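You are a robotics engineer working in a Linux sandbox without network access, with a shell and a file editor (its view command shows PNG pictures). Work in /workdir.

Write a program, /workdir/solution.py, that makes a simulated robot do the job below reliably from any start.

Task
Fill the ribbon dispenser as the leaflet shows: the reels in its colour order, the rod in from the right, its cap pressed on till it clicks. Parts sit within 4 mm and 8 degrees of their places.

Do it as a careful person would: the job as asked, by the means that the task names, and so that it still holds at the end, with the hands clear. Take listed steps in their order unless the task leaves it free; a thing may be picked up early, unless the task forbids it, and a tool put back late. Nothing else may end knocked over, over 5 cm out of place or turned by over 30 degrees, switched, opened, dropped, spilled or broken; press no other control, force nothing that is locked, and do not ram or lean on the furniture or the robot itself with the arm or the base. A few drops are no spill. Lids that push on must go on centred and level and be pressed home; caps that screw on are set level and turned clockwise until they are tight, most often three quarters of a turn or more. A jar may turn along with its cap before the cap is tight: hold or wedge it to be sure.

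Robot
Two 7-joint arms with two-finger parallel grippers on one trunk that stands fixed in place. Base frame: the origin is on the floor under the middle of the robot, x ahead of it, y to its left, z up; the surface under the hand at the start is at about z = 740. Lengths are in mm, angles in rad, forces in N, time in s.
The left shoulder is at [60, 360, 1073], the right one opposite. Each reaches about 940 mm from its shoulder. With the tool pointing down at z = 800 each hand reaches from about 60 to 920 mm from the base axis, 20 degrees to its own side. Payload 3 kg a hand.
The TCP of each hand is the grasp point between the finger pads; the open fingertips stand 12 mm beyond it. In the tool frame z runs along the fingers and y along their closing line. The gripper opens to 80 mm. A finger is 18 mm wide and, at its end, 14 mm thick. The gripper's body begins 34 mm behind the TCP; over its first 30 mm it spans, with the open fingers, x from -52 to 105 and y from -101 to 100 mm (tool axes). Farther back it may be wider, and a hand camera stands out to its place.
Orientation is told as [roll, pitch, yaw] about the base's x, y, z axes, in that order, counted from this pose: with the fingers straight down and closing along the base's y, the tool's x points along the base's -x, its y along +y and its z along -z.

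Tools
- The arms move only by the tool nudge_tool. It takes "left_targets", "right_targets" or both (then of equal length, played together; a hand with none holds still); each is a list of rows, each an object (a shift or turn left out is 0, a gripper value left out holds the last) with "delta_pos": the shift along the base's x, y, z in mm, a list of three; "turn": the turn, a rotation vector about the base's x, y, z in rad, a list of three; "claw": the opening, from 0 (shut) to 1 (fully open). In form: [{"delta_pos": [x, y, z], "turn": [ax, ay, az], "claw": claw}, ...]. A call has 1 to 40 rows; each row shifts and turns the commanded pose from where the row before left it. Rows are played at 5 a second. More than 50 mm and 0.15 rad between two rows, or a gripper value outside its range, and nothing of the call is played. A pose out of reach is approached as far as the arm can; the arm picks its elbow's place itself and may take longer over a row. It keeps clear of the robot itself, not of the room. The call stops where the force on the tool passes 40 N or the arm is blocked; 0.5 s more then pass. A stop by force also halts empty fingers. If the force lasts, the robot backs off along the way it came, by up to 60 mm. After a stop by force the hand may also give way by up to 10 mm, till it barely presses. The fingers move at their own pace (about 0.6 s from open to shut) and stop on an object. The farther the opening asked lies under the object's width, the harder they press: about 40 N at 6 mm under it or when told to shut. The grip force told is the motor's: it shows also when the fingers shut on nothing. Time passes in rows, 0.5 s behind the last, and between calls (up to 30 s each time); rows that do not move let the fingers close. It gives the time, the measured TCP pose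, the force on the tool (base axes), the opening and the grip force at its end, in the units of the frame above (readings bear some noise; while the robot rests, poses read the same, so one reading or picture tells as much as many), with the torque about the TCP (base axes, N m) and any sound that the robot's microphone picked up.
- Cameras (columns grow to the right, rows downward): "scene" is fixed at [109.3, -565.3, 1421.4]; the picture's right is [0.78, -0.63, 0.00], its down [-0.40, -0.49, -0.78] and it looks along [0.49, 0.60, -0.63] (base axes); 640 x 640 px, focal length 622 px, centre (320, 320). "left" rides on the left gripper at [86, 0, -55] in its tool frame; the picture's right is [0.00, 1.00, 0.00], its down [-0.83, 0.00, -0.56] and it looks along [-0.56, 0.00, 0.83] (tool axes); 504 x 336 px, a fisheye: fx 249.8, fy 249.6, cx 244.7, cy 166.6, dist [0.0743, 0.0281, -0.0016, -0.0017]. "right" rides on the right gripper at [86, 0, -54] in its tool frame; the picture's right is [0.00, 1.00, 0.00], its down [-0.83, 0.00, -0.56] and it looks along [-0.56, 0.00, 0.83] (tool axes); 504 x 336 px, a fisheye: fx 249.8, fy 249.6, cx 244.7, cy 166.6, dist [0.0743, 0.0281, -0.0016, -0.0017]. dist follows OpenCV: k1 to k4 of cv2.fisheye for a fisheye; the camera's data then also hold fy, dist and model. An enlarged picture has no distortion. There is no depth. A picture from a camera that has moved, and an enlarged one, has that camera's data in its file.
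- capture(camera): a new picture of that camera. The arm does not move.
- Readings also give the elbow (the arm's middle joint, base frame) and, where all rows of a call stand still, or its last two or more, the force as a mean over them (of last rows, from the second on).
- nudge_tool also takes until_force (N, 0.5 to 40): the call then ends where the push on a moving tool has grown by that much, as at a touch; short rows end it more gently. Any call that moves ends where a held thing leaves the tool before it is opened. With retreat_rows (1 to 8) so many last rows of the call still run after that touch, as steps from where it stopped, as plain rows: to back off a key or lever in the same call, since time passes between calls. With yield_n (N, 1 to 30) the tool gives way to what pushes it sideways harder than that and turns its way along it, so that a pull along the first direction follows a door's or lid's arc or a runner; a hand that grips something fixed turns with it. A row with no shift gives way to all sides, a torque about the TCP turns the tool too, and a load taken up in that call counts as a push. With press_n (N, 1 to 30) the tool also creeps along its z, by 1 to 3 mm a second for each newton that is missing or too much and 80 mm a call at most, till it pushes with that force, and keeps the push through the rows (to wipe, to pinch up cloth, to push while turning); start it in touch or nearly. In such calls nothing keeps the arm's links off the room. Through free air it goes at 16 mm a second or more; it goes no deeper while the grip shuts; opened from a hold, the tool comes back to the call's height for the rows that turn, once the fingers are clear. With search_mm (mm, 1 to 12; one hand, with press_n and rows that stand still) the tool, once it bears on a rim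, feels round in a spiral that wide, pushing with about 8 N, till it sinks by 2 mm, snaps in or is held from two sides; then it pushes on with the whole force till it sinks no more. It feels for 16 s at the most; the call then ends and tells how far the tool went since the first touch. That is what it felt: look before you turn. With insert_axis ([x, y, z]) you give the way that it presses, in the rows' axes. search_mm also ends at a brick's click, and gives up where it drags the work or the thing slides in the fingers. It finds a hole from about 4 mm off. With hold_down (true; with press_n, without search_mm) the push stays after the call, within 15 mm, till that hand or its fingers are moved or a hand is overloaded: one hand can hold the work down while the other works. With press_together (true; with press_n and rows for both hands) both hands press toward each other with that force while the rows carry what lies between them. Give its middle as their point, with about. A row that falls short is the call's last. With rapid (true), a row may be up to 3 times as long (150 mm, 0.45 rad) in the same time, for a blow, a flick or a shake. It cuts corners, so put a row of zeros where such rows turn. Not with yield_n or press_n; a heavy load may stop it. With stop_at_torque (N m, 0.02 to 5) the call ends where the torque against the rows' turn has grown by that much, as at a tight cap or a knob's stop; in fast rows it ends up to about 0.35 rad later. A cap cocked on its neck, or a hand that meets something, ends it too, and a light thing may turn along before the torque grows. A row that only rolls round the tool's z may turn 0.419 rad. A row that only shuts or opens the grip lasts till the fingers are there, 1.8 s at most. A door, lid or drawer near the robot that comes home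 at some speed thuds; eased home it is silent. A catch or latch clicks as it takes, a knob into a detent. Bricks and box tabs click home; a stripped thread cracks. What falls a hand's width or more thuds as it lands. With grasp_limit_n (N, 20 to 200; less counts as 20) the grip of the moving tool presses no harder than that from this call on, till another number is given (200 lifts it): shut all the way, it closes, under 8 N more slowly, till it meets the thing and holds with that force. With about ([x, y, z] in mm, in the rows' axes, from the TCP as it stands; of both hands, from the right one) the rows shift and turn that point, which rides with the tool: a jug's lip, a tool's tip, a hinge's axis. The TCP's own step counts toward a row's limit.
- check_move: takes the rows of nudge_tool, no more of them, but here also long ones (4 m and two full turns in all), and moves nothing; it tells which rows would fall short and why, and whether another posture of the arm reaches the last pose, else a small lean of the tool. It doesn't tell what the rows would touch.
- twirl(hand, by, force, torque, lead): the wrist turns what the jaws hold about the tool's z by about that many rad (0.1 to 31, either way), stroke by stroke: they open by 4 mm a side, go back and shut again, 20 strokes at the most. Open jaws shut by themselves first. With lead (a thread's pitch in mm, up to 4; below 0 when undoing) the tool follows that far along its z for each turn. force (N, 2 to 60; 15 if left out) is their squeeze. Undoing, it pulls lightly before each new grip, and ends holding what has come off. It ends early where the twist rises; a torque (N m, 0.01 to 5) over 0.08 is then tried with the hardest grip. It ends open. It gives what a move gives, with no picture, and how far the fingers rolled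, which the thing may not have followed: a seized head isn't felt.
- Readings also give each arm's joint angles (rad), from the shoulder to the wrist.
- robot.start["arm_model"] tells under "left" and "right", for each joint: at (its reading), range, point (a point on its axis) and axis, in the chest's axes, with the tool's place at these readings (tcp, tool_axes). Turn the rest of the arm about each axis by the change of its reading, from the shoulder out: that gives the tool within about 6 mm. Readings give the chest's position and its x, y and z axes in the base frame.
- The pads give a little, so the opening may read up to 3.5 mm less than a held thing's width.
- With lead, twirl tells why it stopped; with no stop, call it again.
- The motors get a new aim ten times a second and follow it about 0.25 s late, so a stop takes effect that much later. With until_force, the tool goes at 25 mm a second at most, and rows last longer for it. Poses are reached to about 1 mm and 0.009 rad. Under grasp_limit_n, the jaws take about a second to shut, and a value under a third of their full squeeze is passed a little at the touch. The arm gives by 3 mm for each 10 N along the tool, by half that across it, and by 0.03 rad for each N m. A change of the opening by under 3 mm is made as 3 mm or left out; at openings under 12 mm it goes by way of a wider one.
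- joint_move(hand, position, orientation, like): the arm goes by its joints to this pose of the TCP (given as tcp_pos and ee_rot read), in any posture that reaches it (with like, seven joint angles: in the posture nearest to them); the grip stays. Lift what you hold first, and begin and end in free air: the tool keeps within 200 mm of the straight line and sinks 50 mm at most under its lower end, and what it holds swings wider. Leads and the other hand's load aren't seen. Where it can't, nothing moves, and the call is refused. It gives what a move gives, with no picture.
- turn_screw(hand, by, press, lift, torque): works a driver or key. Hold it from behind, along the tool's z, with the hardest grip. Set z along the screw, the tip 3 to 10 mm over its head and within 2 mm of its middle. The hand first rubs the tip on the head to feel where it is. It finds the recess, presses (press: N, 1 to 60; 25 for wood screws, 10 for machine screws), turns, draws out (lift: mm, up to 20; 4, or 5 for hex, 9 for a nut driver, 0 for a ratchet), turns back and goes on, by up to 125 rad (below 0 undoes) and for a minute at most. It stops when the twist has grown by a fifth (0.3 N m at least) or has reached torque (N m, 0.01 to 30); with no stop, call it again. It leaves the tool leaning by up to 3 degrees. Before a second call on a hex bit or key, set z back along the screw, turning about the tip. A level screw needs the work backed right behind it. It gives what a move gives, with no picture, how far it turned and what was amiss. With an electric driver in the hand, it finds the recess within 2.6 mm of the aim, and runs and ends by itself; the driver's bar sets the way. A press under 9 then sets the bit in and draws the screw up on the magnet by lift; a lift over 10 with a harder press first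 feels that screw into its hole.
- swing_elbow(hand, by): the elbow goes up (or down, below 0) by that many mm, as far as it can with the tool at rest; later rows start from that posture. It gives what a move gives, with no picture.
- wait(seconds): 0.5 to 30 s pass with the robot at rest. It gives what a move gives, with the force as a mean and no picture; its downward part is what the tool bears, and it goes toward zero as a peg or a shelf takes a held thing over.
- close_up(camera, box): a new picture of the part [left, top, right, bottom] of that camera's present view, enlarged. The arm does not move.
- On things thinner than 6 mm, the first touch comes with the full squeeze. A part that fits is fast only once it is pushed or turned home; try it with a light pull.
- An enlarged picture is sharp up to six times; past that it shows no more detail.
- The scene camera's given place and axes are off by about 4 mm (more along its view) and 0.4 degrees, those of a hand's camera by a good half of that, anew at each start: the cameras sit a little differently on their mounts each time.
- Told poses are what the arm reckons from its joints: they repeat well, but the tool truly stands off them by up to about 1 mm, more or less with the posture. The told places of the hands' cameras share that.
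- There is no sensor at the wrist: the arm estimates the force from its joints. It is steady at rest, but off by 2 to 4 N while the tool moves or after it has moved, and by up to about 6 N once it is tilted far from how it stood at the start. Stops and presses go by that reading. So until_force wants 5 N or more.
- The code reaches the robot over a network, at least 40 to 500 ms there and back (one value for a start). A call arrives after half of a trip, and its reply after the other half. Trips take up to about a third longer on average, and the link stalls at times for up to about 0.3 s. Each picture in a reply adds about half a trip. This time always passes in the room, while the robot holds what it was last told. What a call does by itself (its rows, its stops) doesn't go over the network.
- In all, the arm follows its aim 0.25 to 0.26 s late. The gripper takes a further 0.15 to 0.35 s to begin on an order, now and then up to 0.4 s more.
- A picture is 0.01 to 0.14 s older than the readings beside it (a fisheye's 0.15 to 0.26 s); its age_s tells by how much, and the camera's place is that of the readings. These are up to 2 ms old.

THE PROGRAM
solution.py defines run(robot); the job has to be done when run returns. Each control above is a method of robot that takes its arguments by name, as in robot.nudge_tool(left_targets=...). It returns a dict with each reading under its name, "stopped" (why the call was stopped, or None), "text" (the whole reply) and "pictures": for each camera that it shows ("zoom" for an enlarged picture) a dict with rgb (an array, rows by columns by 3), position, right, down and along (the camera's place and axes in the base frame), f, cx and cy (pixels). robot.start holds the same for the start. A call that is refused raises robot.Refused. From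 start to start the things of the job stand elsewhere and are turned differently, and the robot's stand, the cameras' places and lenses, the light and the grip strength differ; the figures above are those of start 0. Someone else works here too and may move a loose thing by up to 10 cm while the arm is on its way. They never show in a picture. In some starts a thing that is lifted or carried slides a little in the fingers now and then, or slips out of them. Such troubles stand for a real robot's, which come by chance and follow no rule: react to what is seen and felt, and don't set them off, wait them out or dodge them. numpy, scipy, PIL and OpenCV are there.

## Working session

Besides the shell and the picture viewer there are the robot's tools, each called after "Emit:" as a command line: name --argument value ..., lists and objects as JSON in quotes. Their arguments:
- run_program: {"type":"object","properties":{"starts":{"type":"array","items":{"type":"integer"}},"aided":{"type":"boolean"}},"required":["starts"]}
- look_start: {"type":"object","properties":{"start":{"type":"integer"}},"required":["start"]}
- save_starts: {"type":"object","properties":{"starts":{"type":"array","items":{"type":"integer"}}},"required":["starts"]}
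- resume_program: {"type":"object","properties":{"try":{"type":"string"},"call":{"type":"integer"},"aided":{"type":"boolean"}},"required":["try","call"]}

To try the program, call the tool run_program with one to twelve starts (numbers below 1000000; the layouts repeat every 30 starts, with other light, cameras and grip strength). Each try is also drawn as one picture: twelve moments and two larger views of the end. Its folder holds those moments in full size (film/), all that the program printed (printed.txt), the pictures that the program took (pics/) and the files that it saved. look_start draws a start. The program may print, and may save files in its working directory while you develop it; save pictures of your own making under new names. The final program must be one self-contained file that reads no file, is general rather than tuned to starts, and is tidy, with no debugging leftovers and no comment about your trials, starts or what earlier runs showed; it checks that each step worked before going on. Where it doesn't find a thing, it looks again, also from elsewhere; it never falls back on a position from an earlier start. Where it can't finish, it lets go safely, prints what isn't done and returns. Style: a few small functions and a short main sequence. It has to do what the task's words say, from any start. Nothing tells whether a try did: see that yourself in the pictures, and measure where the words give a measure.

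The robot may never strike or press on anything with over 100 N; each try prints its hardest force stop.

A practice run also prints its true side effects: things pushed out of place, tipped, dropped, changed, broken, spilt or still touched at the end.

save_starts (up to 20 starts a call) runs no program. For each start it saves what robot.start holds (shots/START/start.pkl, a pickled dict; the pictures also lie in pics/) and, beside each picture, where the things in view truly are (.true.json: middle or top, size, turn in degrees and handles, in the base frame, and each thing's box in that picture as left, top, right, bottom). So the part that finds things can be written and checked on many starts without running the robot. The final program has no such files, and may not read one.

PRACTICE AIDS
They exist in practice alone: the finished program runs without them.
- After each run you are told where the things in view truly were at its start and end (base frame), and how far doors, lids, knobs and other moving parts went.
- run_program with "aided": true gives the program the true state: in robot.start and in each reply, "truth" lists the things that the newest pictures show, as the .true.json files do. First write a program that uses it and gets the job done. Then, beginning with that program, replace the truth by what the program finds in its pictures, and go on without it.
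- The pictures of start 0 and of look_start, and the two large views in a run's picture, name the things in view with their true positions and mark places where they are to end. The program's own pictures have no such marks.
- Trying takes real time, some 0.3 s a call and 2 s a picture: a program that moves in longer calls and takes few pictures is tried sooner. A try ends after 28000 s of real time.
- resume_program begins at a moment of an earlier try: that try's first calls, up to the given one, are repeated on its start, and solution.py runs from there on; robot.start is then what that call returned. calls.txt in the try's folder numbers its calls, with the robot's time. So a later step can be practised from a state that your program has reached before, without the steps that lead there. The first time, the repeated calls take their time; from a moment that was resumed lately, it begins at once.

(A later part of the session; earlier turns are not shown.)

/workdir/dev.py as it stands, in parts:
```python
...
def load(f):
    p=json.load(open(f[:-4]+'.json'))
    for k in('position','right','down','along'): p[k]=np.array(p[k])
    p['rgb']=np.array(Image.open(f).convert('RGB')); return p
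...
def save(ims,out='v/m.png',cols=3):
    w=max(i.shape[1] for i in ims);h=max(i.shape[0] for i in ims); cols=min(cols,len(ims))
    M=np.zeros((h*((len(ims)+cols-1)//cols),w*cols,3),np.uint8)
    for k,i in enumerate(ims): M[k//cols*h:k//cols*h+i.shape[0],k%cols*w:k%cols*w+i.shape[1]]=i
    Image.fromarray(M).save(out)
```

Emit:
run_program --starts '[1,3,5,9,12,21,26,28]' --aided true

```text
start 1: the program ran to its end; ended at 87 s after 50 calls; force stops 0; side effects: none; picture: runs/011_start1/film.png
truly, at the start (base frame, mm): divider middle [485.0, 355.0, 771.0], turned -90.0 degrees; divider middle [485.0, 313.0, 771.0], turned -90.0 degrees; divider middle [485.0, 271.0, 771.0], turned -90.0 degrees; divider middle [485.0, 229.0, 771.0], turned -90.0 degrees; ribbon reel middle [646.0, -183.0, 758.0], turned 111.0 degrees; ribbon reel middle [681.0, 266.0, 758.0], turned -109.0 degrees; ribbon reel middle [549.0, 420.0, 758.0], turned 140.0 degrees; ribbon reel middle [642.0, -84.0, 758.0], turned 57.0 degrees; ribbon reel middle [682.0, 358.0, 758.0], turned -151.0 degrees; wooden rod middle [485.0, -123.0, 764.0], turned -87.0 degrees; end cap middle [466.0, 96.0, 757.0], turned -112.0 degrees; ribbon dispenser middle [610.0, 75.0, 775.0], turned -90.0 degrees; ribbon dispenser board middle [570.0, 75.0, 752.0], turned -90.0 degrees; ribbon dispenser leaflet middle [890.0, 29.0, 873.0], turned -95.0 degrees
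truly, at the end (base frame, mm): divider middle [485.0, 355.0, 771.0], turned -90.0 degrees; divider middle [485.0, 313.0, 771.0], turned -90.0 degrees; divider middle [485.0, 271.0, 771.0], turned -90.0 degrees; divider middle [485.0, 229.0, 771.0], turned -90.0 degrees; ribbon reel middle [646.0, -183.0, 758.0], turned 111.0 degrees; ribbon reel middle [681.0, 266.0, 758.0], turned -109.0 degrees; ribbon reel middle [549.0, 420.0, 758.0], turned 140.0 degrees; ribbon reel middle [642.0, -84.0, 758.0], turned 57.0 degrees; ribbon reel middle [682.0, 358.0, 758.0], turned -151.0 degrees; wooden rod middle [485.0, -123.0, 764.0], turned -87.0 degrees; end cap middle [466.0, 96.0, 757.0], turned -112.0 degrees; ribbon dispenser middle [610.0, 75.0, 775.0], turned -90.0 degrees; ribbon dispenser board middle [570.0, 75.0, 752.0], turned -90.0 degrees; ribbon dispenser leaflet middle [890.0, 29.0, 873.0], turned -95.0 degrees
 115.8 881.5] at [624.3, 116.5, 882.1] [-0.005, 0.178, 1.224] F [0.2, 0.0, -0.4] gap 80.0 0.0 q [0.136, 0.459, 0.25, 1.981, 0.103, 0.709, 1.506] []
left t 37.9 aim [624.8  34.2 881.5] at [624.6, 33.3, 882.1] [-0.002, 0.175, -1.223] F [0.7, 1.3, -1.2] gap 80.0 0.2 q [0.103, 0.686, 0.538, 1.651, -0.499, 1.082, -0.382] []
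left t 42.6 aim [550.  75. 878.] at [550.7, 75.4, 878.1] [0.007, -0.002, 0.0] F [0.4, 0.2, -0.3] gap 30.4 0.0 q [0.126, 0.37, 0.4, 2.154, -0.244, 0.66, 0.695] []
left t 45.3 aim None at [550.7, 75.4, 878.1] [0.007, -0.002, 0.0] F [0.5, 0.2, -0.1] gap 80.0 0.1 q [0.126, 0.37, 0.4, 2.154, -0.244, 0.66, 0.695] []
right t 51.3 aim [ 480. -105.  953.] at [480.1, -105.4, 952.8] [0.004, -0.002, 0.0] F [0.1, -0.4, 0.8] gap 80.0 0.1 q [0.511, 0.003, 0.033, 2.403, 0.003, 0.731, 0.543] []
right t 54.0 aim [ 675. -125.  953.] at [675.0, -125.2, 953.3] [0.004, -0.003, 0.0] F [-0.4, -1.2, -0.1] gap 80.0 0.0 q [0.387, 0.45, -0.026, 1.758, 0.017, 0.932, 0.354] []
right t 56.9 aim [550.  75. 978.] at [550.3, 75.9, 977.8] [-0.004, -0.518, -0.001] F [1.1, 0.2, 1.7] gap 80.0 0.0 q [0.96, 0.307, -0.213, 2.032, -0.627, 0.511, 1.278] []
right t 60.2 aim [480.  75. 878.] at [480.0, 74.0, 878.6] [0.004, -0.002, 0.0] F [-0.1, 0.3, 1.1] gap 80.0 0.0 q [0.738, 0.426, 0.065, 2.019, -0.04, 0.693, 0.827] []
right t 62.9 aim [634.8  75.  887.5] at [634.3, 75.7, 887.0] [-0.007, 0.002, 0.0] F [-0.2, -0.2, -0.3] gap 80.0 0.0 q [0.625, 0.738, 0.033, 1.454, -0.033, 0.955, 0.668] []
right t 65.2 aim [605.6  75.  890.2] at [605.7, 74.4, 890.4] [0.004, -0.265, -0.005] F [-0.2, 0.4, 0.6] gap 80.0 0.2 q [0.77, 0.583, -0.087, 1.785, -0.22, 0.581, 0.878] []
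right t 68.3 aim [670.7  75.  872.4] at [667.9, 75.1, 872.5] [0.002, 0.332, 0.007] F [0.6, -0.3, -0.8] gap 80.0 0.0 q [0.538, 1.262, 0.108, 0.518, 0.077, 1.642, 0.574] []
right t 72.6 aim [624.8  34.2 881.5] at [625.4, 34.5, 882.0] [-0.002, 0.176, -1.223] F [0.1, -0.2, -1.0] gap 80.0 0.0 q [0.648, 0.634, -0.08, 1.667, 0.298, 0.826, 1.606] []
right t 79.4 aim [624.8 115.8 881.5] at [625.2, 117.4, 881.6] [0.005, 0.174, 1.218] F [0.7, 0.0, 0.9] gap 80.0 0.1 q [0.585, 0.951, 0.225, 1.084, -0.271, 1.29, -0.389] []
right t 84.0 aim [550.  75. 878.] at [550.0, 73.9, 878.5] [-0.002, -0.007, -0.001] F [0.7, -0.8, 1.0] gap 30.4 0.1 q [0.663, 0.553, 0.068, 1.805, -0.059, 0.78, 0.766] []
right t 86.5 aim None at [550.0, 73.9, 878.4] [-0.002, -0.007, -0.001] F [0.6, -0.8, 1.0] gap 80.0 0.2 q [0.663, 0.553, 0.068, 1.805, -0.059, 0.78, 0.766] []

start 3: the program ran to its end; ended at 68 s after 50 calls; force stops 0; side effects: none; picture: runs/011_start3/film.png
truly, at the start (base frame, mm): divider middle [585.0, 255.0, 771.0], turned -90.0 degrees; divider middle [585.0, 213.0, 771.0], turned -90.0 degrees; divider middle [585.0, 171.0, 771.0], turned -90.0 degrees; divider middle [585.0, 129.0, 771.0], turned -90.0 degrees; ribbon reel middle [785.0, -295.0, 758.0], turned -90.0 degrees; ribbon reel middle [754.0, 155.0, 758.0], turned 103.0 degrees; ribbon reel middle [701.0, 332.0, 757.0], turned -95.0 degrees; ribbon reel middle [756.0, -187.0, 758.0], turned -122.0 degrees; ribbon reel middle [815.0, 278.0, 758.0], turned 95.0 degrees; wooden rod middle [585.0, -223.0, 764.0], turned -86.0 degrees; end cap middle [552.0, 52.0, 757.0], turned 130.0 degrees; ribbon dispenser middle [710.0, -25.0, 775.0], turned -90.0 degrees; ribbon dispenser board middle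 [670.0, -25.0, 752.0], turned -90.0 degrees
truly, at the end (base frame, mm): divider middle [585.0, 255.0, 771.0], turned -90.0 degrees; divider middle [585.0, 213.0, 771.0], turned -90.0 degrees; divider middle [585.0, 171.0, 771.0], turned -90.0 degrees; divider middle [585.0, 129.0, 771.0], turned -90.0 degrees; ribbon reel middle [785.0, -295.0, 758.0], turned -90.0 degrees; ribbon reel middle [754.0, 155.0, 758.0], turned 103.0 degrees; ribbon reel middle [701.0, 332.0, 757.0], turned -95.0 degrees; ribbon reel middle [756.0, -187.0, 758.0], turned -122.0 degrees; ribbon reel middle [815.0, 278.0, 758.0], turned 95.0 degrees; wooden rod middle [585.0, -223.0, 764.0], turned -86.0 degrees; end cap middle [552.0, 52.0, 757.0], turned 130.0 degrees; ribbon dispenser middle [710.0, -25.0, 775.0], turned -90.0 degrees; ribbon dispenser board middle [670.0, -25.0, 752.0], turned -90.0 degrees; ribbon dispenser leaflet middle [993.0, -6.0, 873.0], turned -98.0 degrees
.0 aim [724.8 -65.8 881.5] at [723.0, -32.7, 881.2] [-0.002, 0.173, -0.291] F [-1.3, -1.3, 0.1] gap 79.9 0.1 q [0.442, 1.257, 0.269, 0.525, -0.209, 1.543, 0.281] ['left hand out of reach, approached as far as the arm can: row 16 (row ']
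left t 31.5 aim [650. -25. 878.] at [650.1, -24.6, 878.4] [0.007, -0.003, -0.002] F [-0.6, -0.8, -0.3] gap 29.7 0.1 q [0.379, 0.714, 0.246, 1.55, -0.215, 0.906, 0.698] []
left t 33.5 aim None at [650.1, -24.7, 878.3] [0.007, -0.003, -0.002] F [-0.8, -1.0, -0.2] gap 79.9 0.0 q [0.379, 0.714, 0.246, 1.55, -0.215, 0.906, 0.698] []
right t 39.1 aim [ 580. -205.  953.] at [580.7, -204.7, 952.6] [-0.004, 0.0, -0.004] F [-1.0, -0.3, 0.3] gap 79.9 0.0 q [0.262, 0.143, 0.028, 2.217, -0.009, 0.784, 0.3] []
right t 41.2 aim [ 775. -225.  953.] at [775.1, -225.5, 953.6] [0.003, 0.004, -0.002] F [0.6, -0.4, -1.2] gap 79.9 0.0 q [0.183, 0.677, 0.002, 1.381, 0.005, 1.087, 0.185] []
right t 43.6 aim [650. -25. 978.] at [649.5, -25.2, 978.4] [-0.007, -0.527, 0.01] F [0.6, 0.7, -0.2] gap 79.9 0.1 q [0.712, 0.346, -0.199, 2.007, -0.539, 0.387, 0.991] []
right t 46.1 aim [580. -25. 878.] at [580.6, -24.7, 878.4] [0.002, -0.002, 0.0] F [0.6, -0.2, -0.1] gap 79.9 0.0 q [0.503, 0.464, 0.073, 1.957, -0.051, 0.721, 0.606] []
right t 48.3 aim [734.8 -25.  887.5] at [734.1, -26.3, 887.1] [0.0, 0.0, -0.007] F [1.4, 0.2, 0.0] gap 79.9 0.0 q [0.428, 0.85, 0.047, 1.258, -0.042, 1.035, 0.487] []
right t 50.0 aim [705.6 -25.  890.2] at [705.4, -25.0, 890.0] [0.001, -0.262, -0.002] F [1.3, -0.3, -0.1] gap 79.9 0.1 q [0.527, 0.654, -0.04, 1.667, -0.175, 0.595, 0.634] []
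right t 52.0 aim [770.7 -25.  872.4] at [753.3, -24.8, 876.4] [0.004, 0.192, 0.005] F [0.7, -0.1, -0.3] gap 79.9 0.1 q [0.408, 1.265, 0.072, 0.506, 0.014, 1.546, 0.429] ['right hand out of reach, approached as far as the arm can: row 6 (row ']
right t 55.8 aim [724.8 -65.8 881.5] at [724.6, -66.4, 882.1] [-0.007, 0.173, -1.224] F [1.3, 0.6, -0.1] gap 79.9 0.2 q [0.442, 0.768, -0.079, 1.422, 0.278, 0.972, 1.449] []
right t 62.0 aim [724.8  15.8 881.5] at [724.2, 16.3, 881.8] [0.005, 0.176, 1.222] F [0.3, 0.0, 0.7] gap 79.9 0.0 q [0.452, 1.072, 0.183, 0.86, -0.272, 1.37, -0.595] []
right t 66.1 aim [650. -25. 878.] at [650.2, -25.6, 878.2] [-0.002, 0.0, 0.0] F [0.4, 0.5, 0.7] gap 29.5 0.0 q [0.476, 0.621, 0.045, 1.688, -0.037, 0.834, 0.538] []
right t 67.9 aim None at [650.3, -25.6, 878.2] [-0.002, 0.0, 0.0] F [0.5, 0.6, 0.8] gap 79.9 0.1 q [0.476, 0.621, 0.045, 1.688, -0.037, 0.834, 0.538] []

start 5: the program ran to its end; ended at 81 s after 50 calls; force stops 0; side effects: none; picture: runs/011_start5/film.png
truly, at the start (base frame, mm): divider middle [385.0, 355.0, 771.0], turned -90.0 degrees; divider middle [385.0, 313.0, 771.0], turned -90.0 degrees; divider middle [385.0, 271.0, 771.0], turned -90.0 degrees; divider middle [385.0, 229.0, 771.0], turned -90.0 degrees; ribbon reel middle [585.0, -195.0, 758.0], turned -90.0 degrees; ribbon reel middle [612.0, 143.0, 758.0], turned -179.0 degrees; ribbon reel middle [478.0, 224.0, 758.0], turned -121.0 degrees; ribbon reel middle [611.0, -119.0, 758.0], turned -95.0 degrees; ribbon reel middle [575.0, 345.0, 758.0], turned -90.0 degrees; wooden rod middle [385.0, -123.0, 764.0], turned -85.0 degrees; end cap middle [377.0, 7.0, 757.0], turned 145.0 degrees; ribbon dispenser middle [510.0, 75.0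, 775.0], turned -90.0 degrees; ribbon dispenser board middle [470.0, 75.0, 752.0], turned -90.0 degrees; ribbon dispenser leaflet middle [785.0, 32.0, 873.0], turned -89.0 degrees
truly, at the end (base frame, mm): divider middle [385.0, 355.0, 771.0], turned -90.0 degrees; divider middle [385.0, 313.0, 771.0], turned -90.0 degrees; divider middle [385.0, 271.0, 771.0], turned -90.0 degrees; divider middle [385.0, 229.0, 771.0], turned -90.0 degrees; ribbon reel middle [585.0, -195.0, 758.0], turned -90.0 degrees; ribbon reel middle [612.0, 143.0, 758.0], turned -179.0 degrees; ribbon reel middle [478.0, 224.0, 758.0], turned -121.0 degrees; ribbon reel middle [611.0, -119.0, 758.0], turned -95.0 degrees; ribbon reel middle [575.0, 345.0, 758.0], turned -90.0 degrees; wooden rod middle [385.0, -123.0, 764.0], turned -85.0 degrees; end cap middle [377.0, 7.0, 757.0], turned 145.0 degrees; ribbon dispenser middle [510.0, 75.0, 775.0], turned -90.0 degrees; ribbon dispenser board middle [470.0, 75.0, 752.0], turned -90.0 degrees; ribbon dispenser leaflet middle [785.0, 32.0, 873.0], turned -89.0 degrees
1, 115.9, 882.5] [0.004, 0.177, 1.22] F [-1.7, -0.1, 0.6] gap 79.9 0.1 q [0.037, 0.255, 0.412, 2.321, 0.136, 0.579, 1.541] []
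left t 35.0 aim [524.8  34.2 881.5] at [525.1, 32.4, 882.6] [-0.005, 0.169, -1.218] F [0.2, -0.4, -1.8] gap 79.9 0.1 q [0.005, 0.489, 0.663, 2.012, -0.48, 0.942, -0.26] []
left t 39.6 aim [450.  75. 878.] at [449.9, 75.9, 877.4] [0.003, -0.002, -0.004] F [0.7, -1.3, -0.2] gap 29.8 0.0 q [0.017, 0.182, 0.592, 2.456, -0.206, 0.545, 0.777] []
left t 41.9 aim None at [449.9, 75.9, 877.4] [0.003, -0.002, -0.004] F [0.7, -1.3, -0.2] gap 79.5 0.1 q [0.017, 0.182, 0.592, 2.456, -0.206, 0.545, 0.777] []
right t 47.2 aim [ 380. -105.  953.] at [380.2, -104.6, 952.7] [0.002, -0.002, -0.004] F [-0.3, 0.1, -0.2] gap 79.9 0.1 q [0.578, -0.225, 0.098, 2.665, 0.035, 0.698, 0.651] []
right t 49.7 aim [ 575. -125.  953.] at [575.9, -125.7, 953.4] [0.002, 0.003, -0.002] F [-0.7, 0.1, 0.0] gap 79.9 0.1 q [0.438, 0.202, -0.012, 2.131, 0.007, 0.812, 0.422] []
right t 52.5 aim [450.  75. 978.] at [449.2, 74.8, 978.2] [-0.004, -0.525, 0.0] F [-1.2, 0.0, -0.8] gap 79.9 0.0 q [0.815, 0.129, 0.073, 2.244, -0.822, 0.578, 1.548] []
right t 55.6 aim [380.  75. 878.] at [380.0, 75.2, 878.1] [0.002, -0.004, 0.0] F [-0.8, -0.3, -1.3] gap 79.9 0.0 q [0.742, 0.283, 0.192, 2.26, -0.096, 0.602, 1.005] []
right t 58.0 aim [534.8  75.  887.5] at [535.1, 74.7, 887.0] [-0.002, 0.001, 0.004] F [-2.0, -0.1, 0.1] gap 79.9 0.0 q [0.618, 0.517, 0.134, 1.845, -0.093, 0.789, 0.796] []
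right t 60.1 aim [505.6  75.  890.2] at [505.6, 75.3, 891.0] [0.007, -0.258, 0.0] F [-0.9, -0.4, -0.5] gap 79.9 0.0 q [0.791, 0.403, -0.003, 2.073, -0.37, 0.504, 1.098] []
right t 63.0 aim [570.7  75.  872.4] at [570.0, 74.5, 872.1] [0.002, 0.349, 0.002] F [-0.4, -1.1, 0.8] gap 79.9 0.0 q [0.499, 0.777, 0.202, 1.414, 0.075, 1.239, 0.628] []
right t 67.2 aim [524.8  34.2 881.5] at [525.4, 34.9, 880.8] [-0.004, 0.176, -1.218] F [-0.7, 0.9, 0.0] gap 79.9 0.1 q [0.665, 0.424, 0.014, 2.026, 0.271, 0.654, 1.684] []
right t 73.9 aim [524.8 115.8 881.5] at [524.7, 114.9, 881.2] [0.0, 0.169, 1.213] F [-1.2, 0.3, 0.0] gap 79.9 0.0 q [0.553, 0.682, 0.318, 1.58, -0.298, 1.084, -0.23] []
right t 78.6 aim [450.  75. 878.] at [451.4, 74.7, 878.6] [-0.004, 0.002, 0.005] F [-0.6, -0.3, -0.6] gap 30.5 0.1 q [0.672, 0.387, 0.168, 2.089, -0.103, 0.675, 0.902] []
right t 81.2 aim None at [451.4, 74.7, 878.6] [-0.004, 0.002, 0.005] F [-0.7, -0.4, -0.7] gap 79.7 0.1 q [0.672, 0.387, 0.168, 2.089, -0.103, 0.675, 0.902] []

start 9: the program ran to its end; ended at 77 s after 50 calls; force stops 0; side effects: none; picture: runs/011_start9/film.png
truly, at the start (base frame, mm): divider middle [485.0, 205.0, 771.0], turned -90.0 degrees; divider middle [485.0, 163.0, 771.0], turned -90.0 degrees; divider middle [485.0, 121.0, 771.0], turned -90.0 degrees; divider middle [485.0, 79.0, 771.0], turned -90.0 degrees; ribbon reel middle [830.0, -340.0, 750.0], turned -66.0 degrees; ribbon reel middle [703.0, 68.0, 758.0], turned 85.0 degrees; ribbon reel middle [570.0, 252.0, 758.0], turned -122.0 degrees; ribbon reel middle [659.0, -199.0, 758.0], turned 68.0 degrees; ribbon reel middle [732.0, 253.0, 756.0], turned 29.0 degrees; wooden rod middle [485.0, -273.0, 764.0], turned -87.0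 degrees; end cap middle [501.0, -17.0, 757.0], turned -80.0 degrees; ribbon dispenser middle [610.0, -75.0, 775.0], turned -90.0 degrees; ribbon dispenser board middle [570.0, -75.0, 752.0], turned -90.0 degrees; ribbon dispenser leaflet middle [891.0, -50.0, 873.0], turned -101.0 degrees
truly, at the end (base frame, mm): divider middle [485.0, 205.0, 771.0], turned -90.0 degrees; divider middle [485.0, 163.0, 771.0], turned -90.0 degrees; divider middle [485.0, 121.0, 771.0], turned -90.0 degrees; divider middle [485.0, 79.0, 771.0], turned -90.0 degrees; ribbon reel middle [830.0, -340.0, 750.0], turned -66.0 degrees; ribbon reel middle [703.0, 68.0, 758.0], turned 85.0 degrees; ribbon reel middle [570.0, 252.0, 758.0], turned -122.0 degrees; ribbon reel middle [659.0, -199.0, 758.0], turned 68.0 degrees; ribbon reel middle [732.0, 253.0, 756.0], turned 29.0 degrees; wooden rod middle [485.0, -273.0, 764.0], turned -87.0 degrees; end cap middle [501.0, -17.0, 757.0], turned -80.0 degrees; ribbon dispenser middle [610.0, -75.0, 775.0], turned -90.0 degrees; ribbon dispenser board middle [570.0, -75.0, 752.0], turned -90.0 degrees; ribbon dispenser leaflet middle [891.0, -50.0, 873.0], turned -101.0 degrees
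3.8, 881.0] [0.004, 0.171, 1.224] F [0.5, 1.6, 0.5] gap 80.0 0.0 q [0.426, 0.637, 0.176, 1.677, 0.086, 0.803, 1.73] []
left t 33.3 aim [ 624.8 -115.8  881.5] at [624.3, -116.4, 880.7] [-0.005, 0.175, -1.222] F [1.4, 0.6, -0.4] gap 80.0 0.0 q [0.452, 0.988, 0.456, 1.082, -0.464, 1.323, -0.312] []
left t 37.6 aim [550. -75. 878.] at [550.4, -74.6, 878.2] [-0.002, 0.0, 0.004] F [1.1, 0.2, -0.3] gap 30.4 0.1 q [0.403, 0.59, 0.356, 1.792, -0.269, 0.806, 0.895] []
left t 39.8 aim None at [550.5, -74.6, 878.3] [-0.002, 0.0, 0.004] F [1.1, 0.2, -0.3] gap 80.0 0.0 q [0.403, 0.588, 0.356, 1.792, -0.269, 0.806, 0.895] []
right t 45.1 aim [ 480. -255.  953.] at [480.0, -254.8, 953.0] [0.0, 0.003, 0.0] F [-0.6, -0.3, 1.3] gap 80.0 0.0 q [0.255, -0.154, -0.01, 2.587, -0.002, 0.712, 0.248] []
right t 47.5 aim [ 675. -275.  953.] at [675.6, -275.5, 953.2] [0.0, 0.003, -0.002] F [-0.4, -1.5, 0.6] gap 80.0 0.1 q [0.185, 0.349, -0.052, 1.913, 0.024, 0.883, 0.122] []
right t 50.0 aim [550. -75. 978.] at [549.6, -74.8, 977.5] [0.003, -0.529, 0.002] F [0.9, -0.9, 0.4] gap 80.0 0.0 q [0.564, 0.066, -0.058, 2.375, -0.829, 0.326, 1.248] []
right t 52.9 aim [480. -75. 878.] at [480.1, -73.9, 878.2] [-0.002, 0.003, -0.002] F [-0.1, -0.8, 1.1] gap 80.0 0.1 q [0.475, 0.208, 0.119, 2.368, -0.045, 0.571, 0.63] []
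right t 55.2 aim [634.8 -75.  887.5] at [635.3, -75.7, 887.8] [-0.002, 0.003, -0.002] F [-0.9, -0.5, 0.1] gap 80.0 0.0 q [0.422, 0.506, 0.038, 1.854, -0.028, 0.785, 0.478] []
right t 57.2 aim [605.6 -75.  890.2] at [605.3, -75.1, 890.2] [0.005, -0.266, 0.004] F [0.6, -0.5, 0.5] gap 80.0 0.0 q [0.559, 0.377, -0.075, 2.147, -0.241, 0.393, 0.7] []
right t 59.9 aim [670.7 -75.  872.4] at [670.4, -75.0, 871.9] [-0.007, 0.351, -0.004] F [-0.5, -0.6, -0.4] gap 80.0 0.0 q [0.34, 0.819, 0.086, 1.316, 0.072, 1.335, 0.382] []
right t 63.9 aim [ 624.8 -115.8  881.5] at [624.8, -115.1, 881.4] [-0.002, 0.171, -1.222] F [-0.2, -0.8, -0.2] gap 80.0 0.0 q [0.463, 0.454, -0.089, 1.963, 0.312, 0.747, 1.374] []
right t 70.2 aim [624.8 -34.2 881.5] at [624.8, -35.2, 881.2] [0.002, 0.175, 1.221] F [0.8, -0.4, 0.4] gap 80.0 0.1 q [0.358, 0.62, 0.222, 1.67, -0.278, 1.021, -0.51] []
right t 74.6 aim [550. -75. 878.] at [549.7, -75.6, 878.8] [0.002, 0.002, 0.007] F [-0.8, -0.5, -0.5] gap 30.1 0.1 q [0.44, 0.339, 0.086, 2.162, -0.042, 0.644, 0.546] []
right t 76.9 aim None at [549.7, -75.6, 878.8] [0.002, 0.002, 0.0] F [-0.7, 0.0, -0.9] gap 80.0 0.1 q [0.442, 0.339, 0.084, 2.162, -0.04, 0.644, 0.553] []

start 12: the program ran to its end; ended at 76 s after 50 calls; force stops 0; side effects: none; picture: runs/011_start12/film.png
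truly, at the start (base frame, mm): divider middle [485.0, 255.0, 771.0], turned -90.0 degrees; divider middle [485.0, 213.0, 771.0], turned -90.0 degrees; divider middle [485.0, 171.0, 771.0], turned -90.0 degrees; divider middle [485.0, 129.0, 771.0], turned -90.0 degrees; ribbon reel middle [685.0, -295.0, 758.0], turned -90.0 degrees; ribbon reel middle [669.0, 105.0, 758.0], turned 125.0 degrees; ribbon reel middle [649.0, 336.0, 756.0], turned -133.0 degrees; ribbon reel middle [685.0, -195.0, 758.0], turned -90.0 degrees; ribbon reel middle [675.0, 245.0, 758.0], turned -90.0 degrees; wooden rod middle [485.0, -223.0, 764.0], turned -85.0 degrees; end cap middle [409.0, 81.0, 753.0], turned -137.0 degrees; ribbon dispenser middle [610.0, -25.0, 775.0], turned -90.0 degrees; ribbon dispenser board middle [570.0, -25.0, 752.0], turned -90.0 degrees; ribbon dispenser leaflet middle [886.0, 21.0, 873.0], turned -87.0 degrees
truly, at the end (base frame, mm): divider middle [485.0, 255.0, 771.0], turned -90.0 degrees; divider middle [485.0, 213.0, 771.0], turned -90.0 degrees; divider middle [485.0, 171.0, 771.0], turned -90.0 degrees; divider middle [485.0, 129.0, 771.0], turned -90.0 degrees; ribbon reel middle [685.0, -295.0, 758.0], turned -90.0 degrees; ribbon reel middle [669.0, 105.0, 758.0], turned 125.0 degrees; ribbon reel middle [649.0, 336.0, 756.0], turned -133.0 degrees; ribbon reel middle [685.0, -195.0, 758.0], turned -90.0 degrees; ribbon reel middle [675.0, 245.0, 758.0], turned -90.0 degrees; wooden rod middle [485.0, -223.0, 764.0], turned -85.0 degrees; end cap middle [409.0, 81.0, 753.0], turned -137.0 degrees; ribbon dispenser middle [610.0, -25.0, 775.0], turned -90.0 degrees; ribbon dispenser board middle [570.0, -25.0, 752.0], turned -90.0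 degrees; ribbon dispenser leaflet middle [886.0, 21.0, 873.0], turned -87.0 degrees
8 881.5] at [625.2, 15.2, 881.7] [0.0, 0.18, 1.215] F [1.1, -2.7, -0.2] gap 79.9 0.0 q [0.321, 0.571, 0.216, 1.794, 0.091, 0.763, 1.653] []
left t 33.3 aim [624.8 -65.8 881.5] at [625.0, -64.4, 881.5] [0.0, 0.173, -1.216] F [-0.9, -0.3, 0.6] gap 79.9 0.0 q [0.309, 0.86, 0.508, 1.335, -0.497, 1.218, -0.309] []
left t 37.6 aim [550. -25. 878.] at [549.5, -25.4, 877.2] [-0.002, -0.003, 0.0] F [0.5, -1.3, -0.4] gap 30.0 0.1 q [0.318, 0.506, 0.368, 1.936, -0.262, 0.742, 0.838] []
left t 39.7 aim None at [549.5, -25.5, 877.2] [-0.002, -0.003, 0.0] F [0.3, -1.3, -0.4] gap 79.9 0.1 q [0.318, 0.506, 0.368, 1.936, -0.262, 0.742, 0.838] []
right t 45.0 aim [ 480. -205.  953.] at [480.1, -204.7, 953.3] [-0.003, 0.002, 0.0] F [-0.6, -0.7, 0.5] gap 79.9 0.1 q [0.307, -0.113, 0.047, 2.539, 0.003, 0.717, 0.351] []
right t 47.3 aim [ 675. -225.  953.] at [675.5, -225.7, 952.2] [-0.003, 0.002, 0.001] F [-0.3, 0.0, 1.0] gap 79.9 0.0 q [0.223, 0.374, -0.009, 1.878, 0.0, 0.892, 0.215] []
right t 49.8 aim [550. -25. 978.] at [549.9, -24.5, 978.5] [0.002, -0.527, -0.004] F [1.3, -0.2, 0.8] gap 79.9 0.0 q [0.656, 0.134, -0.058, 2.272, -0.794, 0.398, 1.293] []
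right t 52.6 aim [480. -25. 878.] at [480.0, -25.4, 877.8] [-0.002, -0.002, 0.004] F [-0.6, 0.6, 0.8] gap 79.9 0.0 q [0.515, 0.274, 0.155, 2.271, -0.079, 0.6, 0.726] []
right t 55.0 aim [634.8 -25.  887.5] at [634.6, -25.2, 886.9] [0.0, 0.004, -0.002] F [-1.1, 0.2, 1.5] gap 79.9 0.1 q [0.459, 0.571, 0.077, 1.749, -0.054, 0.827, 0.562] []
right t 56.9 aim [605.6 -25.  890.2] at [606.0, -24.4, 890.0] [0.002, -0.265, -0.004] F [0.2, 0.7, 0.8] gap 79.9 0.0 q [0.606, 0.438, -0.049, 2.037, -0.274, 0.454, 0.801] []
right t 59.6 aim [670.7 -25.  872.4] at [669.1, -25.5, 873.1] [0.003, 0.349, 0.005] F [-0.3, 0.1, 0.8] gap 79.9 0.0 q [0.377, 0.895, 0.129, 1.182, 0.058, 1.381, 0.449] []
right t 63.5 aim [624.8 -65.8 881.5] at [626.1, -65.8, 881.2] [0.0, 0.181, -1.223] F [0.1, 0.8, 0.3] gap 79.9 0.0 q [0.494, 0.504, -0.049, 1.883, 0.3, 0.757, 1.454] []
right t 69.8 aim [624.8  15.8 881.5] at [623.1, 16.6, 881.1] [0.0, 0.172, 1.222] F [-0.7, 0.1, 1.0] gap 79.9 0.1 q [0.408, 0.705, 0.257, 1.529, -0.298, 1.089, -0.445] []
right t 74.1 aim [550. -25. 878.] at [550.7, -25.2, 878.2] [0.0, -0.002, 0.0] F [-1.0, -0.2, 0.5] gap 29.7 0.0 q [0.494, 0.405, 0.108, 2.058, -0.07, 0.681, 0.646] []
right t 76.4 aim None at [550.6, -25.3, 878.2] [0.0, -0.002, -0.007] F [-1.1, -0.1, 0.7] gap 79.9 0.1 q [0.494, 0.405, 0.106, 2.058, -0.07, 0.681, 0.653] []

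start 21: the program ran to its end; ended at 83 s after 50 calls; force stops 0; side effects: none; picture: runs/011_start21/film.png
truly, at the start (base frame, mm): divider middle [485.0, 205.0, 771.0], turned -90.0 degrees; divider middle [485.0, 163.0, 771.0], turned -90.0 degrees; divider middle [485.0, 121.0, 771.0], turned -90.0 degrees; divider middle [485.0, 79.0, 771.0], turned -90.0 degrees; ribbon reel middle [741.0, -342.0, 755.0], turned 160.0 degrees; ribbon reel middle [688.0, 69.0, 758.0], turned 78.0 degrees; ribbon reel middle [596.0, 284.0, 756.0], turned -92.0 degrees; ribbon reel middle [639.0, -262.0, 758.0], turned -117.0 degrees; ribbon reel middle [675.0, 195.0, 758.0], turned -90.0 degrees; wooden rod middle [485.0, -273.0, 764.0], turned -86.0 degrees; end cap middle [448.0, -36.0, 757.0], turned -90.0 degrees; ribbon dispenser middle [610.0, -75.0, 775.0], turned -90.0 degrees; ribbon dispenser board middle [570.0, -75.0, 752.0], turned -90.0 degrees; ribbon dispenser leaflet middle [866.0, -61.0, 873.0], turned -94.0 degrees
truly, at the end (base frame, mm): divider middle [485.0, 205.0, 771.0], turned -90.0 degrees; divider middle [485.0, 163.0, 771.0], turned -90.0 degrees; divider middle [485.0, 121.0, 771.0], turned -90.0 degrees; divider middle [485.0, 79.0, 771.0], turned -90.0 degrees; ribbon reel middle [741.0, -342.0, 755.0], turned 160.0 degrees; ribbon reel middle [688.0, 69.0, 758.0], turned 78.0 degrees; ribbon reel middle [596.0, 284.0, 756.0], turned -92.0 degrees; ribbon reel middle [639.0, -262.0, 758.0], turned -117.0 degrees; ribbon reel middle [675.0, 195.0, 758.0], turned -90.0 degrees; wooden rod middle [485.0, -273.0, 764.0], turned -86.0 degrees; end cap middle [448.0, -36.0, 757.0], turned -90.0 degrees; ribbon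 dispenser middle [610.0, -75.0, 775.0], turned -90.0 degrees; ribbon dispenser board middle [570.0, -75.0, 752.0], turned -90.0 degrees; ribbon dispenser leaflet middle [866.0, -61.0, 873.0], turned -94.0 degrees
624.9, -34.1, 882.6] [-0.004, 0.174, 1.225] F [0.1, 0.8, -2.1] gap 80.0 0.0 q [0.473, 0.628, 0.122, 1.682, 0.138, 0.796, 1.703] []
left t 36.4 aim [ 624.8 -115.8  881.5] at [624.8, -116.2, 881.9] [0.002, 0.176, -1.22] F [-0.6, 2.1, -1.9] gap 80.0 0.1 q [0.492, 0.97, 0.386, 1.087, -0.412, 1.311, -0.333] []
left t 41.0 aim [550. -75. 878.] at [549.1, -75.0, 878.7] [-0.001, 0.003, 0.0] F [1.1, 0.8, -1.1] gap 30.2 0.1 q [0.468, 0.574, 0.284, 1.796, -0.209, 0.801, 0.857] []
left t 43.3 aim None at [549.1, -75.0, 878.6] [-0.001, 0.003, 0.0] F [1.0, 0.8, -1.1] gap 79.8 0.2 q [0.468, 0.574, 0.284, 1.796, -0.209, 0.801, 0.857] []
right t 48.9 aim [ 480. -255.  953.] at [479.6, -254.4, 952.7] [-0.003, -0.002, -0.003] F [0.4, -0.2, 0.0] gap 80.0 0.1 q [0.234, -0.155, 0.014, 2.59, -0.002, 0.707, 0.251] []
right t 51.4 aim [ 675. -275.  953.] at [675.8, -274.9, 953.3] [-0.003, -0.002, -0.003] F [2.0, 0.8, 1.0] gap 80.0 0.1 q [0.166, 0.347, -0.03, 1.916, 0.009, 0.878, 0.136] []
right t 54.2 aim [550. -75. 978.] at [549.1, -76.0, 977.4] [0.005, -0.524, 0.001] F [2.9, 1.7, 0.4] gap 80.0 0.1 q [0.534, 0.065, -0.03, 2.381, -0.82, 0.326, 1.237] []
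right t 57.3 aim [480. -75. 878.] at [480.3, -74.3, 878.4] [-0.004, -0.004, 0.0] F [0.7, -2.6, 1.1] gap 80.0 0.1 q [0.454, 0.206, 0.14, 2.372, -0.063, 0.564, 0.644] []
right t 59.9 aim [634.8 -75.  887.5] at [635.3, -74.8, 887.2] [0.001, 0.001, 0.002] F [-1.2, 1.2, 1.6] gap 80.0 0.1 q [0.372, 0.51, 0.096, 1.854, -0.061, 0.782, 0.497] []
right t 62.1 aim [605.6 -75.  890.2] at [605.6, -75.9, 890.4] [0.0, -0.256, -0.001] F [2.6, -0.5, 0.3] gap 80.0 0.0 q [0.504, 0.377, -0.023, 2.138, -0.278, 0.412, 0.73] []
right t 65.0 aim [670.7 -75.  872.4] at [671.0, -74.7, 871.9] [0.007, 0.347, 0.005] F [0.1, 1.2, -0.7] gap 80.0 0.1 q [0.302, 0.817, 0.136, 1.323, 0.044, 1.323, 0.389] []
right t 69.2 aim [ 624.8 -115.8  881.5] at [623.8, -115.9, 881.1] [-0.004, 0.174, -1.229] F [2.3, -1.3, -0.3] gap 80.0 0.0 q [0.415, 0.45, -0.04, 1.969, 0.286, 0.74, 1.395] []
right t 75.8 aim [624.8 -34.2 881.5] at [623.8, -33.8, 880.7] [0.0, 0.176, 1.229] F [1.3, -0.7, 1.2] gap 80.0 0.0 q [0.325, 0.625, 0.264, 1.669, -0.309, 1.026, -0.494] []
right t 80.5 aim [550. -75. 878.] at [549.5, -75.3, 878.6] [0.005, 0.004, 0.002] F [1.6, 0.4, -0.5] gap 30.2 0.0 q [0.398, 0.34, 0.127, 2.162, -0.061, 0.644, 0.565] []
right t 82.9 aim None at [549.5, -75.3, 878.5] [0.005, 0.004, 0.002] F [1.6, 0.3, -0.5] gap 79.8 0.1 q [0.398, 0.34, 0.127, 2.162, -0.061, 0.644, 0.565] []

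start 26: the program ran to its end; ended at 81 s after 50 calls; force stops 0; side effects: none; picture: runs/011_start26/film.png
truly, at the start (base frame, mm): divider middle [585.0, 355.0, 771.0], turned -90.0 degrees; divider middle [585.0, 313.0, 771.0], turned -90.0 degrees; divider middle [585.0, 271.0, 771.0], turned -90.0 degrees; divider middle [585.0, 229.0, 771.0], turned -90.0 degrees; ribbon reel middle [859.0, -178.0, 750.0], turned 7.0 degrees; ribbon reel middle [802.0, 200.0, 758.0], turned -163.0 degrees; ribbon reel middle [667.0, 407.0, 758.0], turned -173.0 degrees; ribbon reel middle [780.0, -57.0, 758.0], turned 101.0 degrees; ribbon reel middle [766.0, 408.0, 758.0], turned 141.0 degrees; wooden rod middle [585.0, -123.0, 764.0], turned -87.0 degrees; end cap middle [593.0, 169.0, 757.0], turned 150.0 degrees; ribbon dispenser middle [710.0, 75.0, 775.0], turned -90.0 degrees; ribbon dispenser board middle [670.0, 75.0, 752.0], turned -90.0 degrees
truly, at the end (base frame, mm): divider middle [585.0, 355.0, 771.0], turned -90.0 degrees; divider middle [585.0, 313.0, 771.0], turned -90.0 degrees; divider middle [585.0, 271.0, 771.0], turned -90.0 degrees; divider middle [585.0, 229.0, 771.0], turned -90.0 degrees; ribbon reel middle [859.0, -178.0, 750.0], turned 7.0 degrees; ribbon reel middle [802.0, 200.0, 758.0], turned -163.0 degrees; ribbon reel middle [667.0, 407.0, 758.0], turned -173.0 degrees; ribbon reel middle [780.0, -57.0, 758.0], turned 101.0 degrees; ribbon reel middle [766.0, 408.0, 758.0], turned 141.0 degrees; wooden rod middle [585.0, -123.0, 764.0], turned -87.0 degrees; end cap middle [593.0, 169.0, 757.0], turned 150.0 degrees; ribbon dispenser middle [710.0, 75.0, 775.0], turned -90.0 degrees; ribbon dispenser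 board middle [670.0, 75.0, 752.0], turned -90.0 degrees; ribbon dispenser leaflet middle [978.0, 91.0, 873.0], turned -90.0 degrees
 0.922, 1.435] []
left t 37.9 aim [724.8  34.2 881.5] at [724.7, 33.2, 880.5] [0.0, 0.175, -1.215] F [0.0, -0.2, 0.6] gap 80.1 0.0 q [0.26, 0.956, 0.368, 1.115, -0.433, 1.274, -0.552] []
left t 42.6 aim [650.  75. 878.] at [650.5, 74.9, 878.1] [-0.007, 0.0, -0.009] F [0.2, -0.2, 0.4] gap 29.7 0.1 q [0.23, 0.572, 0.241, 1.796, -0.173, 0.791, 0.546] []
left t 45.3 aim None at [650.5, 74.9, 878.1] [-0.007, 0.0, -0.009] F [0.2, -0.1, 0.4] gap 80.1 0.1 q [0.23, 0.572, 0.241, 1.796, -0.173, 0.791, 0.546] []
right t 51.4 aim [ 580. -105.  953.] at [580.4, -104.9, 953.0] [0.0, 0.0, -0.002] F [-0.3, 0.9, 0.5] gap 80.1 0.0 q [0.426, 0.236, 0.031, 2.084, -0.01, 0.82, 0.464] []
right t 54.1 aim [ 775. -125.  953.] at [774.4, -125.2, 952.4] [0.0, 0.0, -0.002] F [-0.7, -0.3, 0.2] gap 80.1 0.1 q [0.34, 0.773, -0.035, 1.218, 0.026, 1.148, 0.307] []
right t 57.0 aim [650.  75. 978.] at [651.3, 75.5, 978.9] [-0.005, -0.523, 0.003] F [0.5, -0.8, 1.8] gap 80.1 0.1 q [0.876, 0.511, -0.239, 1.745, -0.428, 0.527, 1.019] []
right t 60.4 aim [580.  75. 878.] at [579.5, 74.7, 877.8] [0.007, -0.002, 0.004] F [1.2, -0.8, 1.3] gap 80.1 0.1 q [0.665, 0.616, 0.037, 1.7, -0.023, 0.822, 0.705] []
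right t 63.2 aim [734.8  75.  887.5] at [734.7, 75.3, 887.0] [-0.005, 0.0, 0.0] F [0.3, -0.6, 1.0] gap 80.1 0.1 q [0.569, 1.173, 0.014, 0.672, -0.017, 1.299, 0.579] []
right t 65.6 aim [705.6  75.  890.2] at [706.3, 74.7, 890.5] [0.007, -0.26, -0.003] F [1.0, -0.7, 0.6] gap 80.1 0.1 q [0.67, 0.824, -0.075, 1.365, -0.136, 0.744, 0.717] []
right t 67.9 aim [770.7  75.  872.4] at [735.4, 74.8, 882.0] [-0.003, 0.021, 0.0] F [0.0, -1.1, 0.3] gap 80.1 0.0 q [0.564, 1.276, 0.026, 0.496, -0.016, 1.389, 0.574] ['right hand out of reach, approached as far as the arm can: row 4 (row ']
right t 72.2 aim [724.8  34.2 881.5] at [725.2, 34.4, 882.0] [0.004, 0.176, -1.227] F [1.3, 0.1, -0.4] gap 80.1 0.0 q [0.541, 0.93, -0.065, 1.141, 0.258, 1.056, 1.604] []
right t 75.3 aim [724.8 115.8 881.5] at [722.4, 61.4, 881.7] [0.0, 0.176, -0.393] F [1.0, -0.8, 0.3] gap 80.1 0.1 q [0.524, 1.288, 0.03, 0.461, 0.112, 1.499, 0.911] ['right hand out of reach, approached as far as the arm can: row 9 (row ']
right t 78.5 aim [650.  75. 878.] at [650.2, 74.4, 878.2] [-0.002, 0.002, 0.002] F [0.5, -0.3, 0.7] gap 29.7 0.0 q [0.543, 0.794, 0.122, 1.386, -0.105, 0.97, 0.688] []
right t 81.3 aim None at [650.2, 74.4, 878.2] [-0.002, 0.002, 0.002] F [0.5, -0.2, 0.6] gap 80.1 0.1 q [0.543, 0.794, 0.122, 1.386, -0.105, 0.97, 0.688] []

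start 28: the program ran to its end; ended at 70 s after 50 calls; force stops 0; side effects: none; picture: runs/011_start28/film.png
truly, at the start (base frame, mm): divider middle [385.0, 155.0, 771.0], turned -90.0 degrees; divider middle [385.0, 113.0, 771.0], turned -90.0 degrees; divider middle [385.0, 71.0, 771.0], turned -90.0 degrees; divider middle [385.0, 29.0, 771.0], turned -90.0 degrees; ribbon reel middle [546.0, -394.0, 758.0], turned 139.0 degrees; ribbon reel middle [556.0, 23.0, 758.0], turned 140.0 degrees; ribbon reel middle [492.0, 200.0, 758.0], turned 136.0 degrees; ribbon reel middle [585.0, -295.0, 758.0], turned -90.0 degrees; ribbon reel middle [616.0, 168.0, 758.0], turned 28.0 degrees; wooden rod middle [385.0, -323.0, 764.0], turned -86.0 degrees; end cap middle [385.0, -35.0, 757.0], turned -76.0 degrees; ribbon dispenser middle [510.0, -125.0, 775.0], turned -90.0 degrees; ribbon dispenser board middle [470.0, -125.0, 752.0], turned -90.0 degrees; ribbon dispenser leaflet middle [772.0, -118.0, 873.0], turned -81.0 degrees
truly, at the end (base frame, mm): divider middle [385.0, 155.0, 771.0], turned -90.0 degrees; divider middle [385.0, 113.0, 771.0], turned -90.0 degrees; divider middle [385.0, 71.0, 771.0], turned -90.0 degrees; divider middle [385.0, 29.0, 771.0], turned -90.0 degrees; ribbon reel middle [546.0, -394.0, 758.0], turned 139.0 degrees; ribbon reel middle [556.0, 23.0, 758.0], turned 140.0 degrees; ribbon reel middle [492.0, 200.0, 758.0], turned 136.0 degrees; ribbon reel middle [585.0, -295.0, 758.0], turned -90.0 degrees; ribbon reel middle [616.0, 168.0, 758.0], turned 28.0 degrees; wooden rod middle [385.0, -323.0, 764.0], turned -86.0 degrees; end cap middle [385.0, -35.0, 757.0], turned -76.0 degrees; ribbon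 dispenser middle [510.0, -125.0, 775.0], turned -90.0 degrees; ribbon dispenser board middle [470.0, -125.0, 752.0], turned -90.0 degrees; ribbon dispenser leaflet middle [772.0, -118.0, 873.0], turned -81.0 degrees
] F [1.4, 0.7, 0.3] gap 80.0 0.1 q [0.459, 0.52, 0.295, 1.904, 0.03, 0.675, 1.909] []
left t 29.5 aim [ 524.8 -165.8  881.5] at [526.2, -166.5, 882.0] [0.0, 0.176, -1.22] F [0.2, 1.0, -0.5] gap 80.0 0.1 q [0.459, 0.881, 0.576, 1.33, -0.52, 1.248, -0.106] []
left t 33.6 aim [ 450. -125.  878.] at [449.0, -125.2, 878.0] [0.003, 0.001, 0.002] F [0.4, 0.4, 0.7] gap 29.8 0.1 q [0.463, 0.524, 0.459, 1.93, -0.328, 0.764, 1.11] []
left t 35.7 aim None at [449.0, -125.2, 877.9] [0.003, 0.001, 0.002] F [0.5, 0.3, 0.8] gap 79.7 0.1 q [0.463, 0.524, 0.459, 1.93, -0.328, 0.764, 1.11] []
right t 40.6 aim [ 380. -305.  953.] at [379.7, -304.8, 952.9] [-0.002, 0.003, -0.005] F [0.0, -2.3, 0.1] gap 80.0 0.1 q [0.195, -0.51, -0.026, 2.915, -0.023, 0.74, 0.192] []
right t 42.7 aim [ 575. -325.  953.] at [575.1, -324.7, 952.5] [-0.002, 0.002, -0.002] F [-0.1, 0.0, -1.5] gap 80.0 0.1 q [0.155, 0.072, -0.086, 2.314, 0.005, 0.757, 0.068] []
right t 45.0 aim [ 450. -125.  978.] at [449.6, -125.0, 977.9] [0.004, -0.529, 0.002] F [-0.8, 0.1, -1.2] gap 80.0 0.2 q [0.065, -0.271, 0.461, 2.751, -0.681, 0.222, 1.173] []
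right t 47.4 aim [ 380. -125.  878.] at [380.7, -124.7, 878.6] [-0.002, 0.005, 0.007] F [-1.7, 0.4, -1.2] gap 80.0 0.0 q [0.405, -0.054, 0.234, 2.731, 0.03, 0.468, 0.604] []
right t 49.5 aim [ 534.8 -125.   887.5] at [534.7, -125.8, 887.5] [-0.002, -0.003, -0.001] F [0.6, -0.9, -0.8] gap 80.0 0.1 q [0.312, 0.234, 0.145, 2.299, -0.065, 0.609, 0.508] []
right t 51.2 aim [ 505.6 -125.   890.2] at [505.8, -125.1, 890.0] [0.004, -0.258, -0.007] F [0.3, 0.7, -1.8] gap 80.0 0.1 q [0.428, 0.133, 0.033, 2.519, -0.431, 0.281, 0.869] []
right t 53.7 aim [ 570.7 -125.   872.4] at [570.3, -124.8, 872.3] [0.002, 0.346, 0.003] F [0.4, -0.1, -2.7] gap 80.0 0.0 q [0.239, 0.482, 0.168, 1.904, 0.063, 1.08, 0.358] []
right t 57.4 aim [ 524.8 -165.8  881.5] at [525.2, -165.8, 881.7] [-0.002, 0.176, -1.218] F [0.0, 0.1, 0.1] gap 80.0 0.0 q [0.321, 0.192, 0.047, 2.377, 0.302, 0.593, 1.332] []
right t 63.5 aim [524.8 -84.2 881.5] at [525.0, -83.6, 881.3] [0.003, 0.174, 1.22] F [0.3, 1.6, -0.6] gap 80.0 0.0 q [0.279, 0.337, 0.286, 2.138, -0.267, 0.838, -0.468] []
right t 67.5 aim [ 450. -125.  878.] at [449.3, -125.7, 877.5] [0.002, -0.003, -0.003] F [0.6, -0.7, -0.6] gap 29.4 0.0 q [0.328, 0.086, 0.209, 2.557, -0.037, 0.497, 0.572] []
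right t 69.6 aim None at [449.3, -125.7, 877.4] [0.002, -0.003, -0.003] F [0.7, -0.7, -0.6] gap 80.0 0.0 q [0.328, 0.086, 0.209, 2.557, -0.037, 0.499, 0.572] []
```

```bash
cd /workdir && ls runs/011_start1 runs/011_start1/pics | tr '\n' ' ' && cat > d1.py <<'E'
import pickle,sys,numpy as np
from dev import save
S=[1,3,5,9,12,21,26,28]
L={s:pickle.load(open(f'runs/011_start{s}/log.pkl','rb')) for s in S}
if __name__=='__main__':
    save([L[s][k]['pic']['rgb'] for s in (9,28,26) for k in ('first_left','front_left','back_left','first_right','front_right','back_right')],'v/m.png',3)
    save([L[s][k]['pic']['rgb'] for s in S[:6] for k in ('fingers_left',)],'v/m2.png',3)
    print({k:(v['pic']['rgb'].shape,v['pic']['f']) for k,v in L[1].items() if 'left' in k})
E
python3 d1.py
```

```text
runs/011_start1: calls.txt film film.png log.pkl pics printed.txt solution.py  runs/011_start1/pics: 000_left.json 000_left.png 000_right.json 000_right.png 000_scene.json 000_scene.png 003_left.json 003_left.png 005_right.json 005_right.png 008_left.json 008_left.png 011_left.json 011_left.png 014_left.json 014_left.png 015_zoom.json 015_zoom.png 017_zoom.json 017_zoom.png 020_zoom.json 020_zoom.png 022_zoom.json 022_zoom.png 025_zoom.json 025_zoom.png 027_zoom.json 027_zoom.png 030_zoom.json 030_zoom.png 032_zoom.json 032_zoom.png 038_right.json 038_right.png 041_right.json 041_right.png 043_right.json 043_right.png 044_zoom.json 044_zoom.png 047_zoom.json 047_zoom.png 049_zoom.json 049_zoom.png 051_zoom.json 051_zoom.png 054_zoom.json 054_zoom.png 057_zoom.json 057_zoom.png 060_zoom.json 060_zoom.png 062_zoom.json 062_zoom.png {'first_left': ((336, 504, 3), 249.8), 'front_left': ((336, 504, 3), 249.8), 'back_left': ((336, 504, 3), 249.8), 'leaf_left': ((336, 504, 3), 249.8), 'leafzoom_left':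 ((504, 504, 3), 416.6), 'fingers_left': ((504, 504, 3), 334.7), 'box0_left': ((504, 504, 3), 377.8), 'box1_left': ((504, 504, 3), 382.7), 'box2_left': ((504, 504, 3), 376.1), 'box3_left': ((504, 504, 3), 381.1), 'box4_left': ((504, 504, 3), 381.1), 'fingers30_left': ((504, 504, 3), 676.2)}
```

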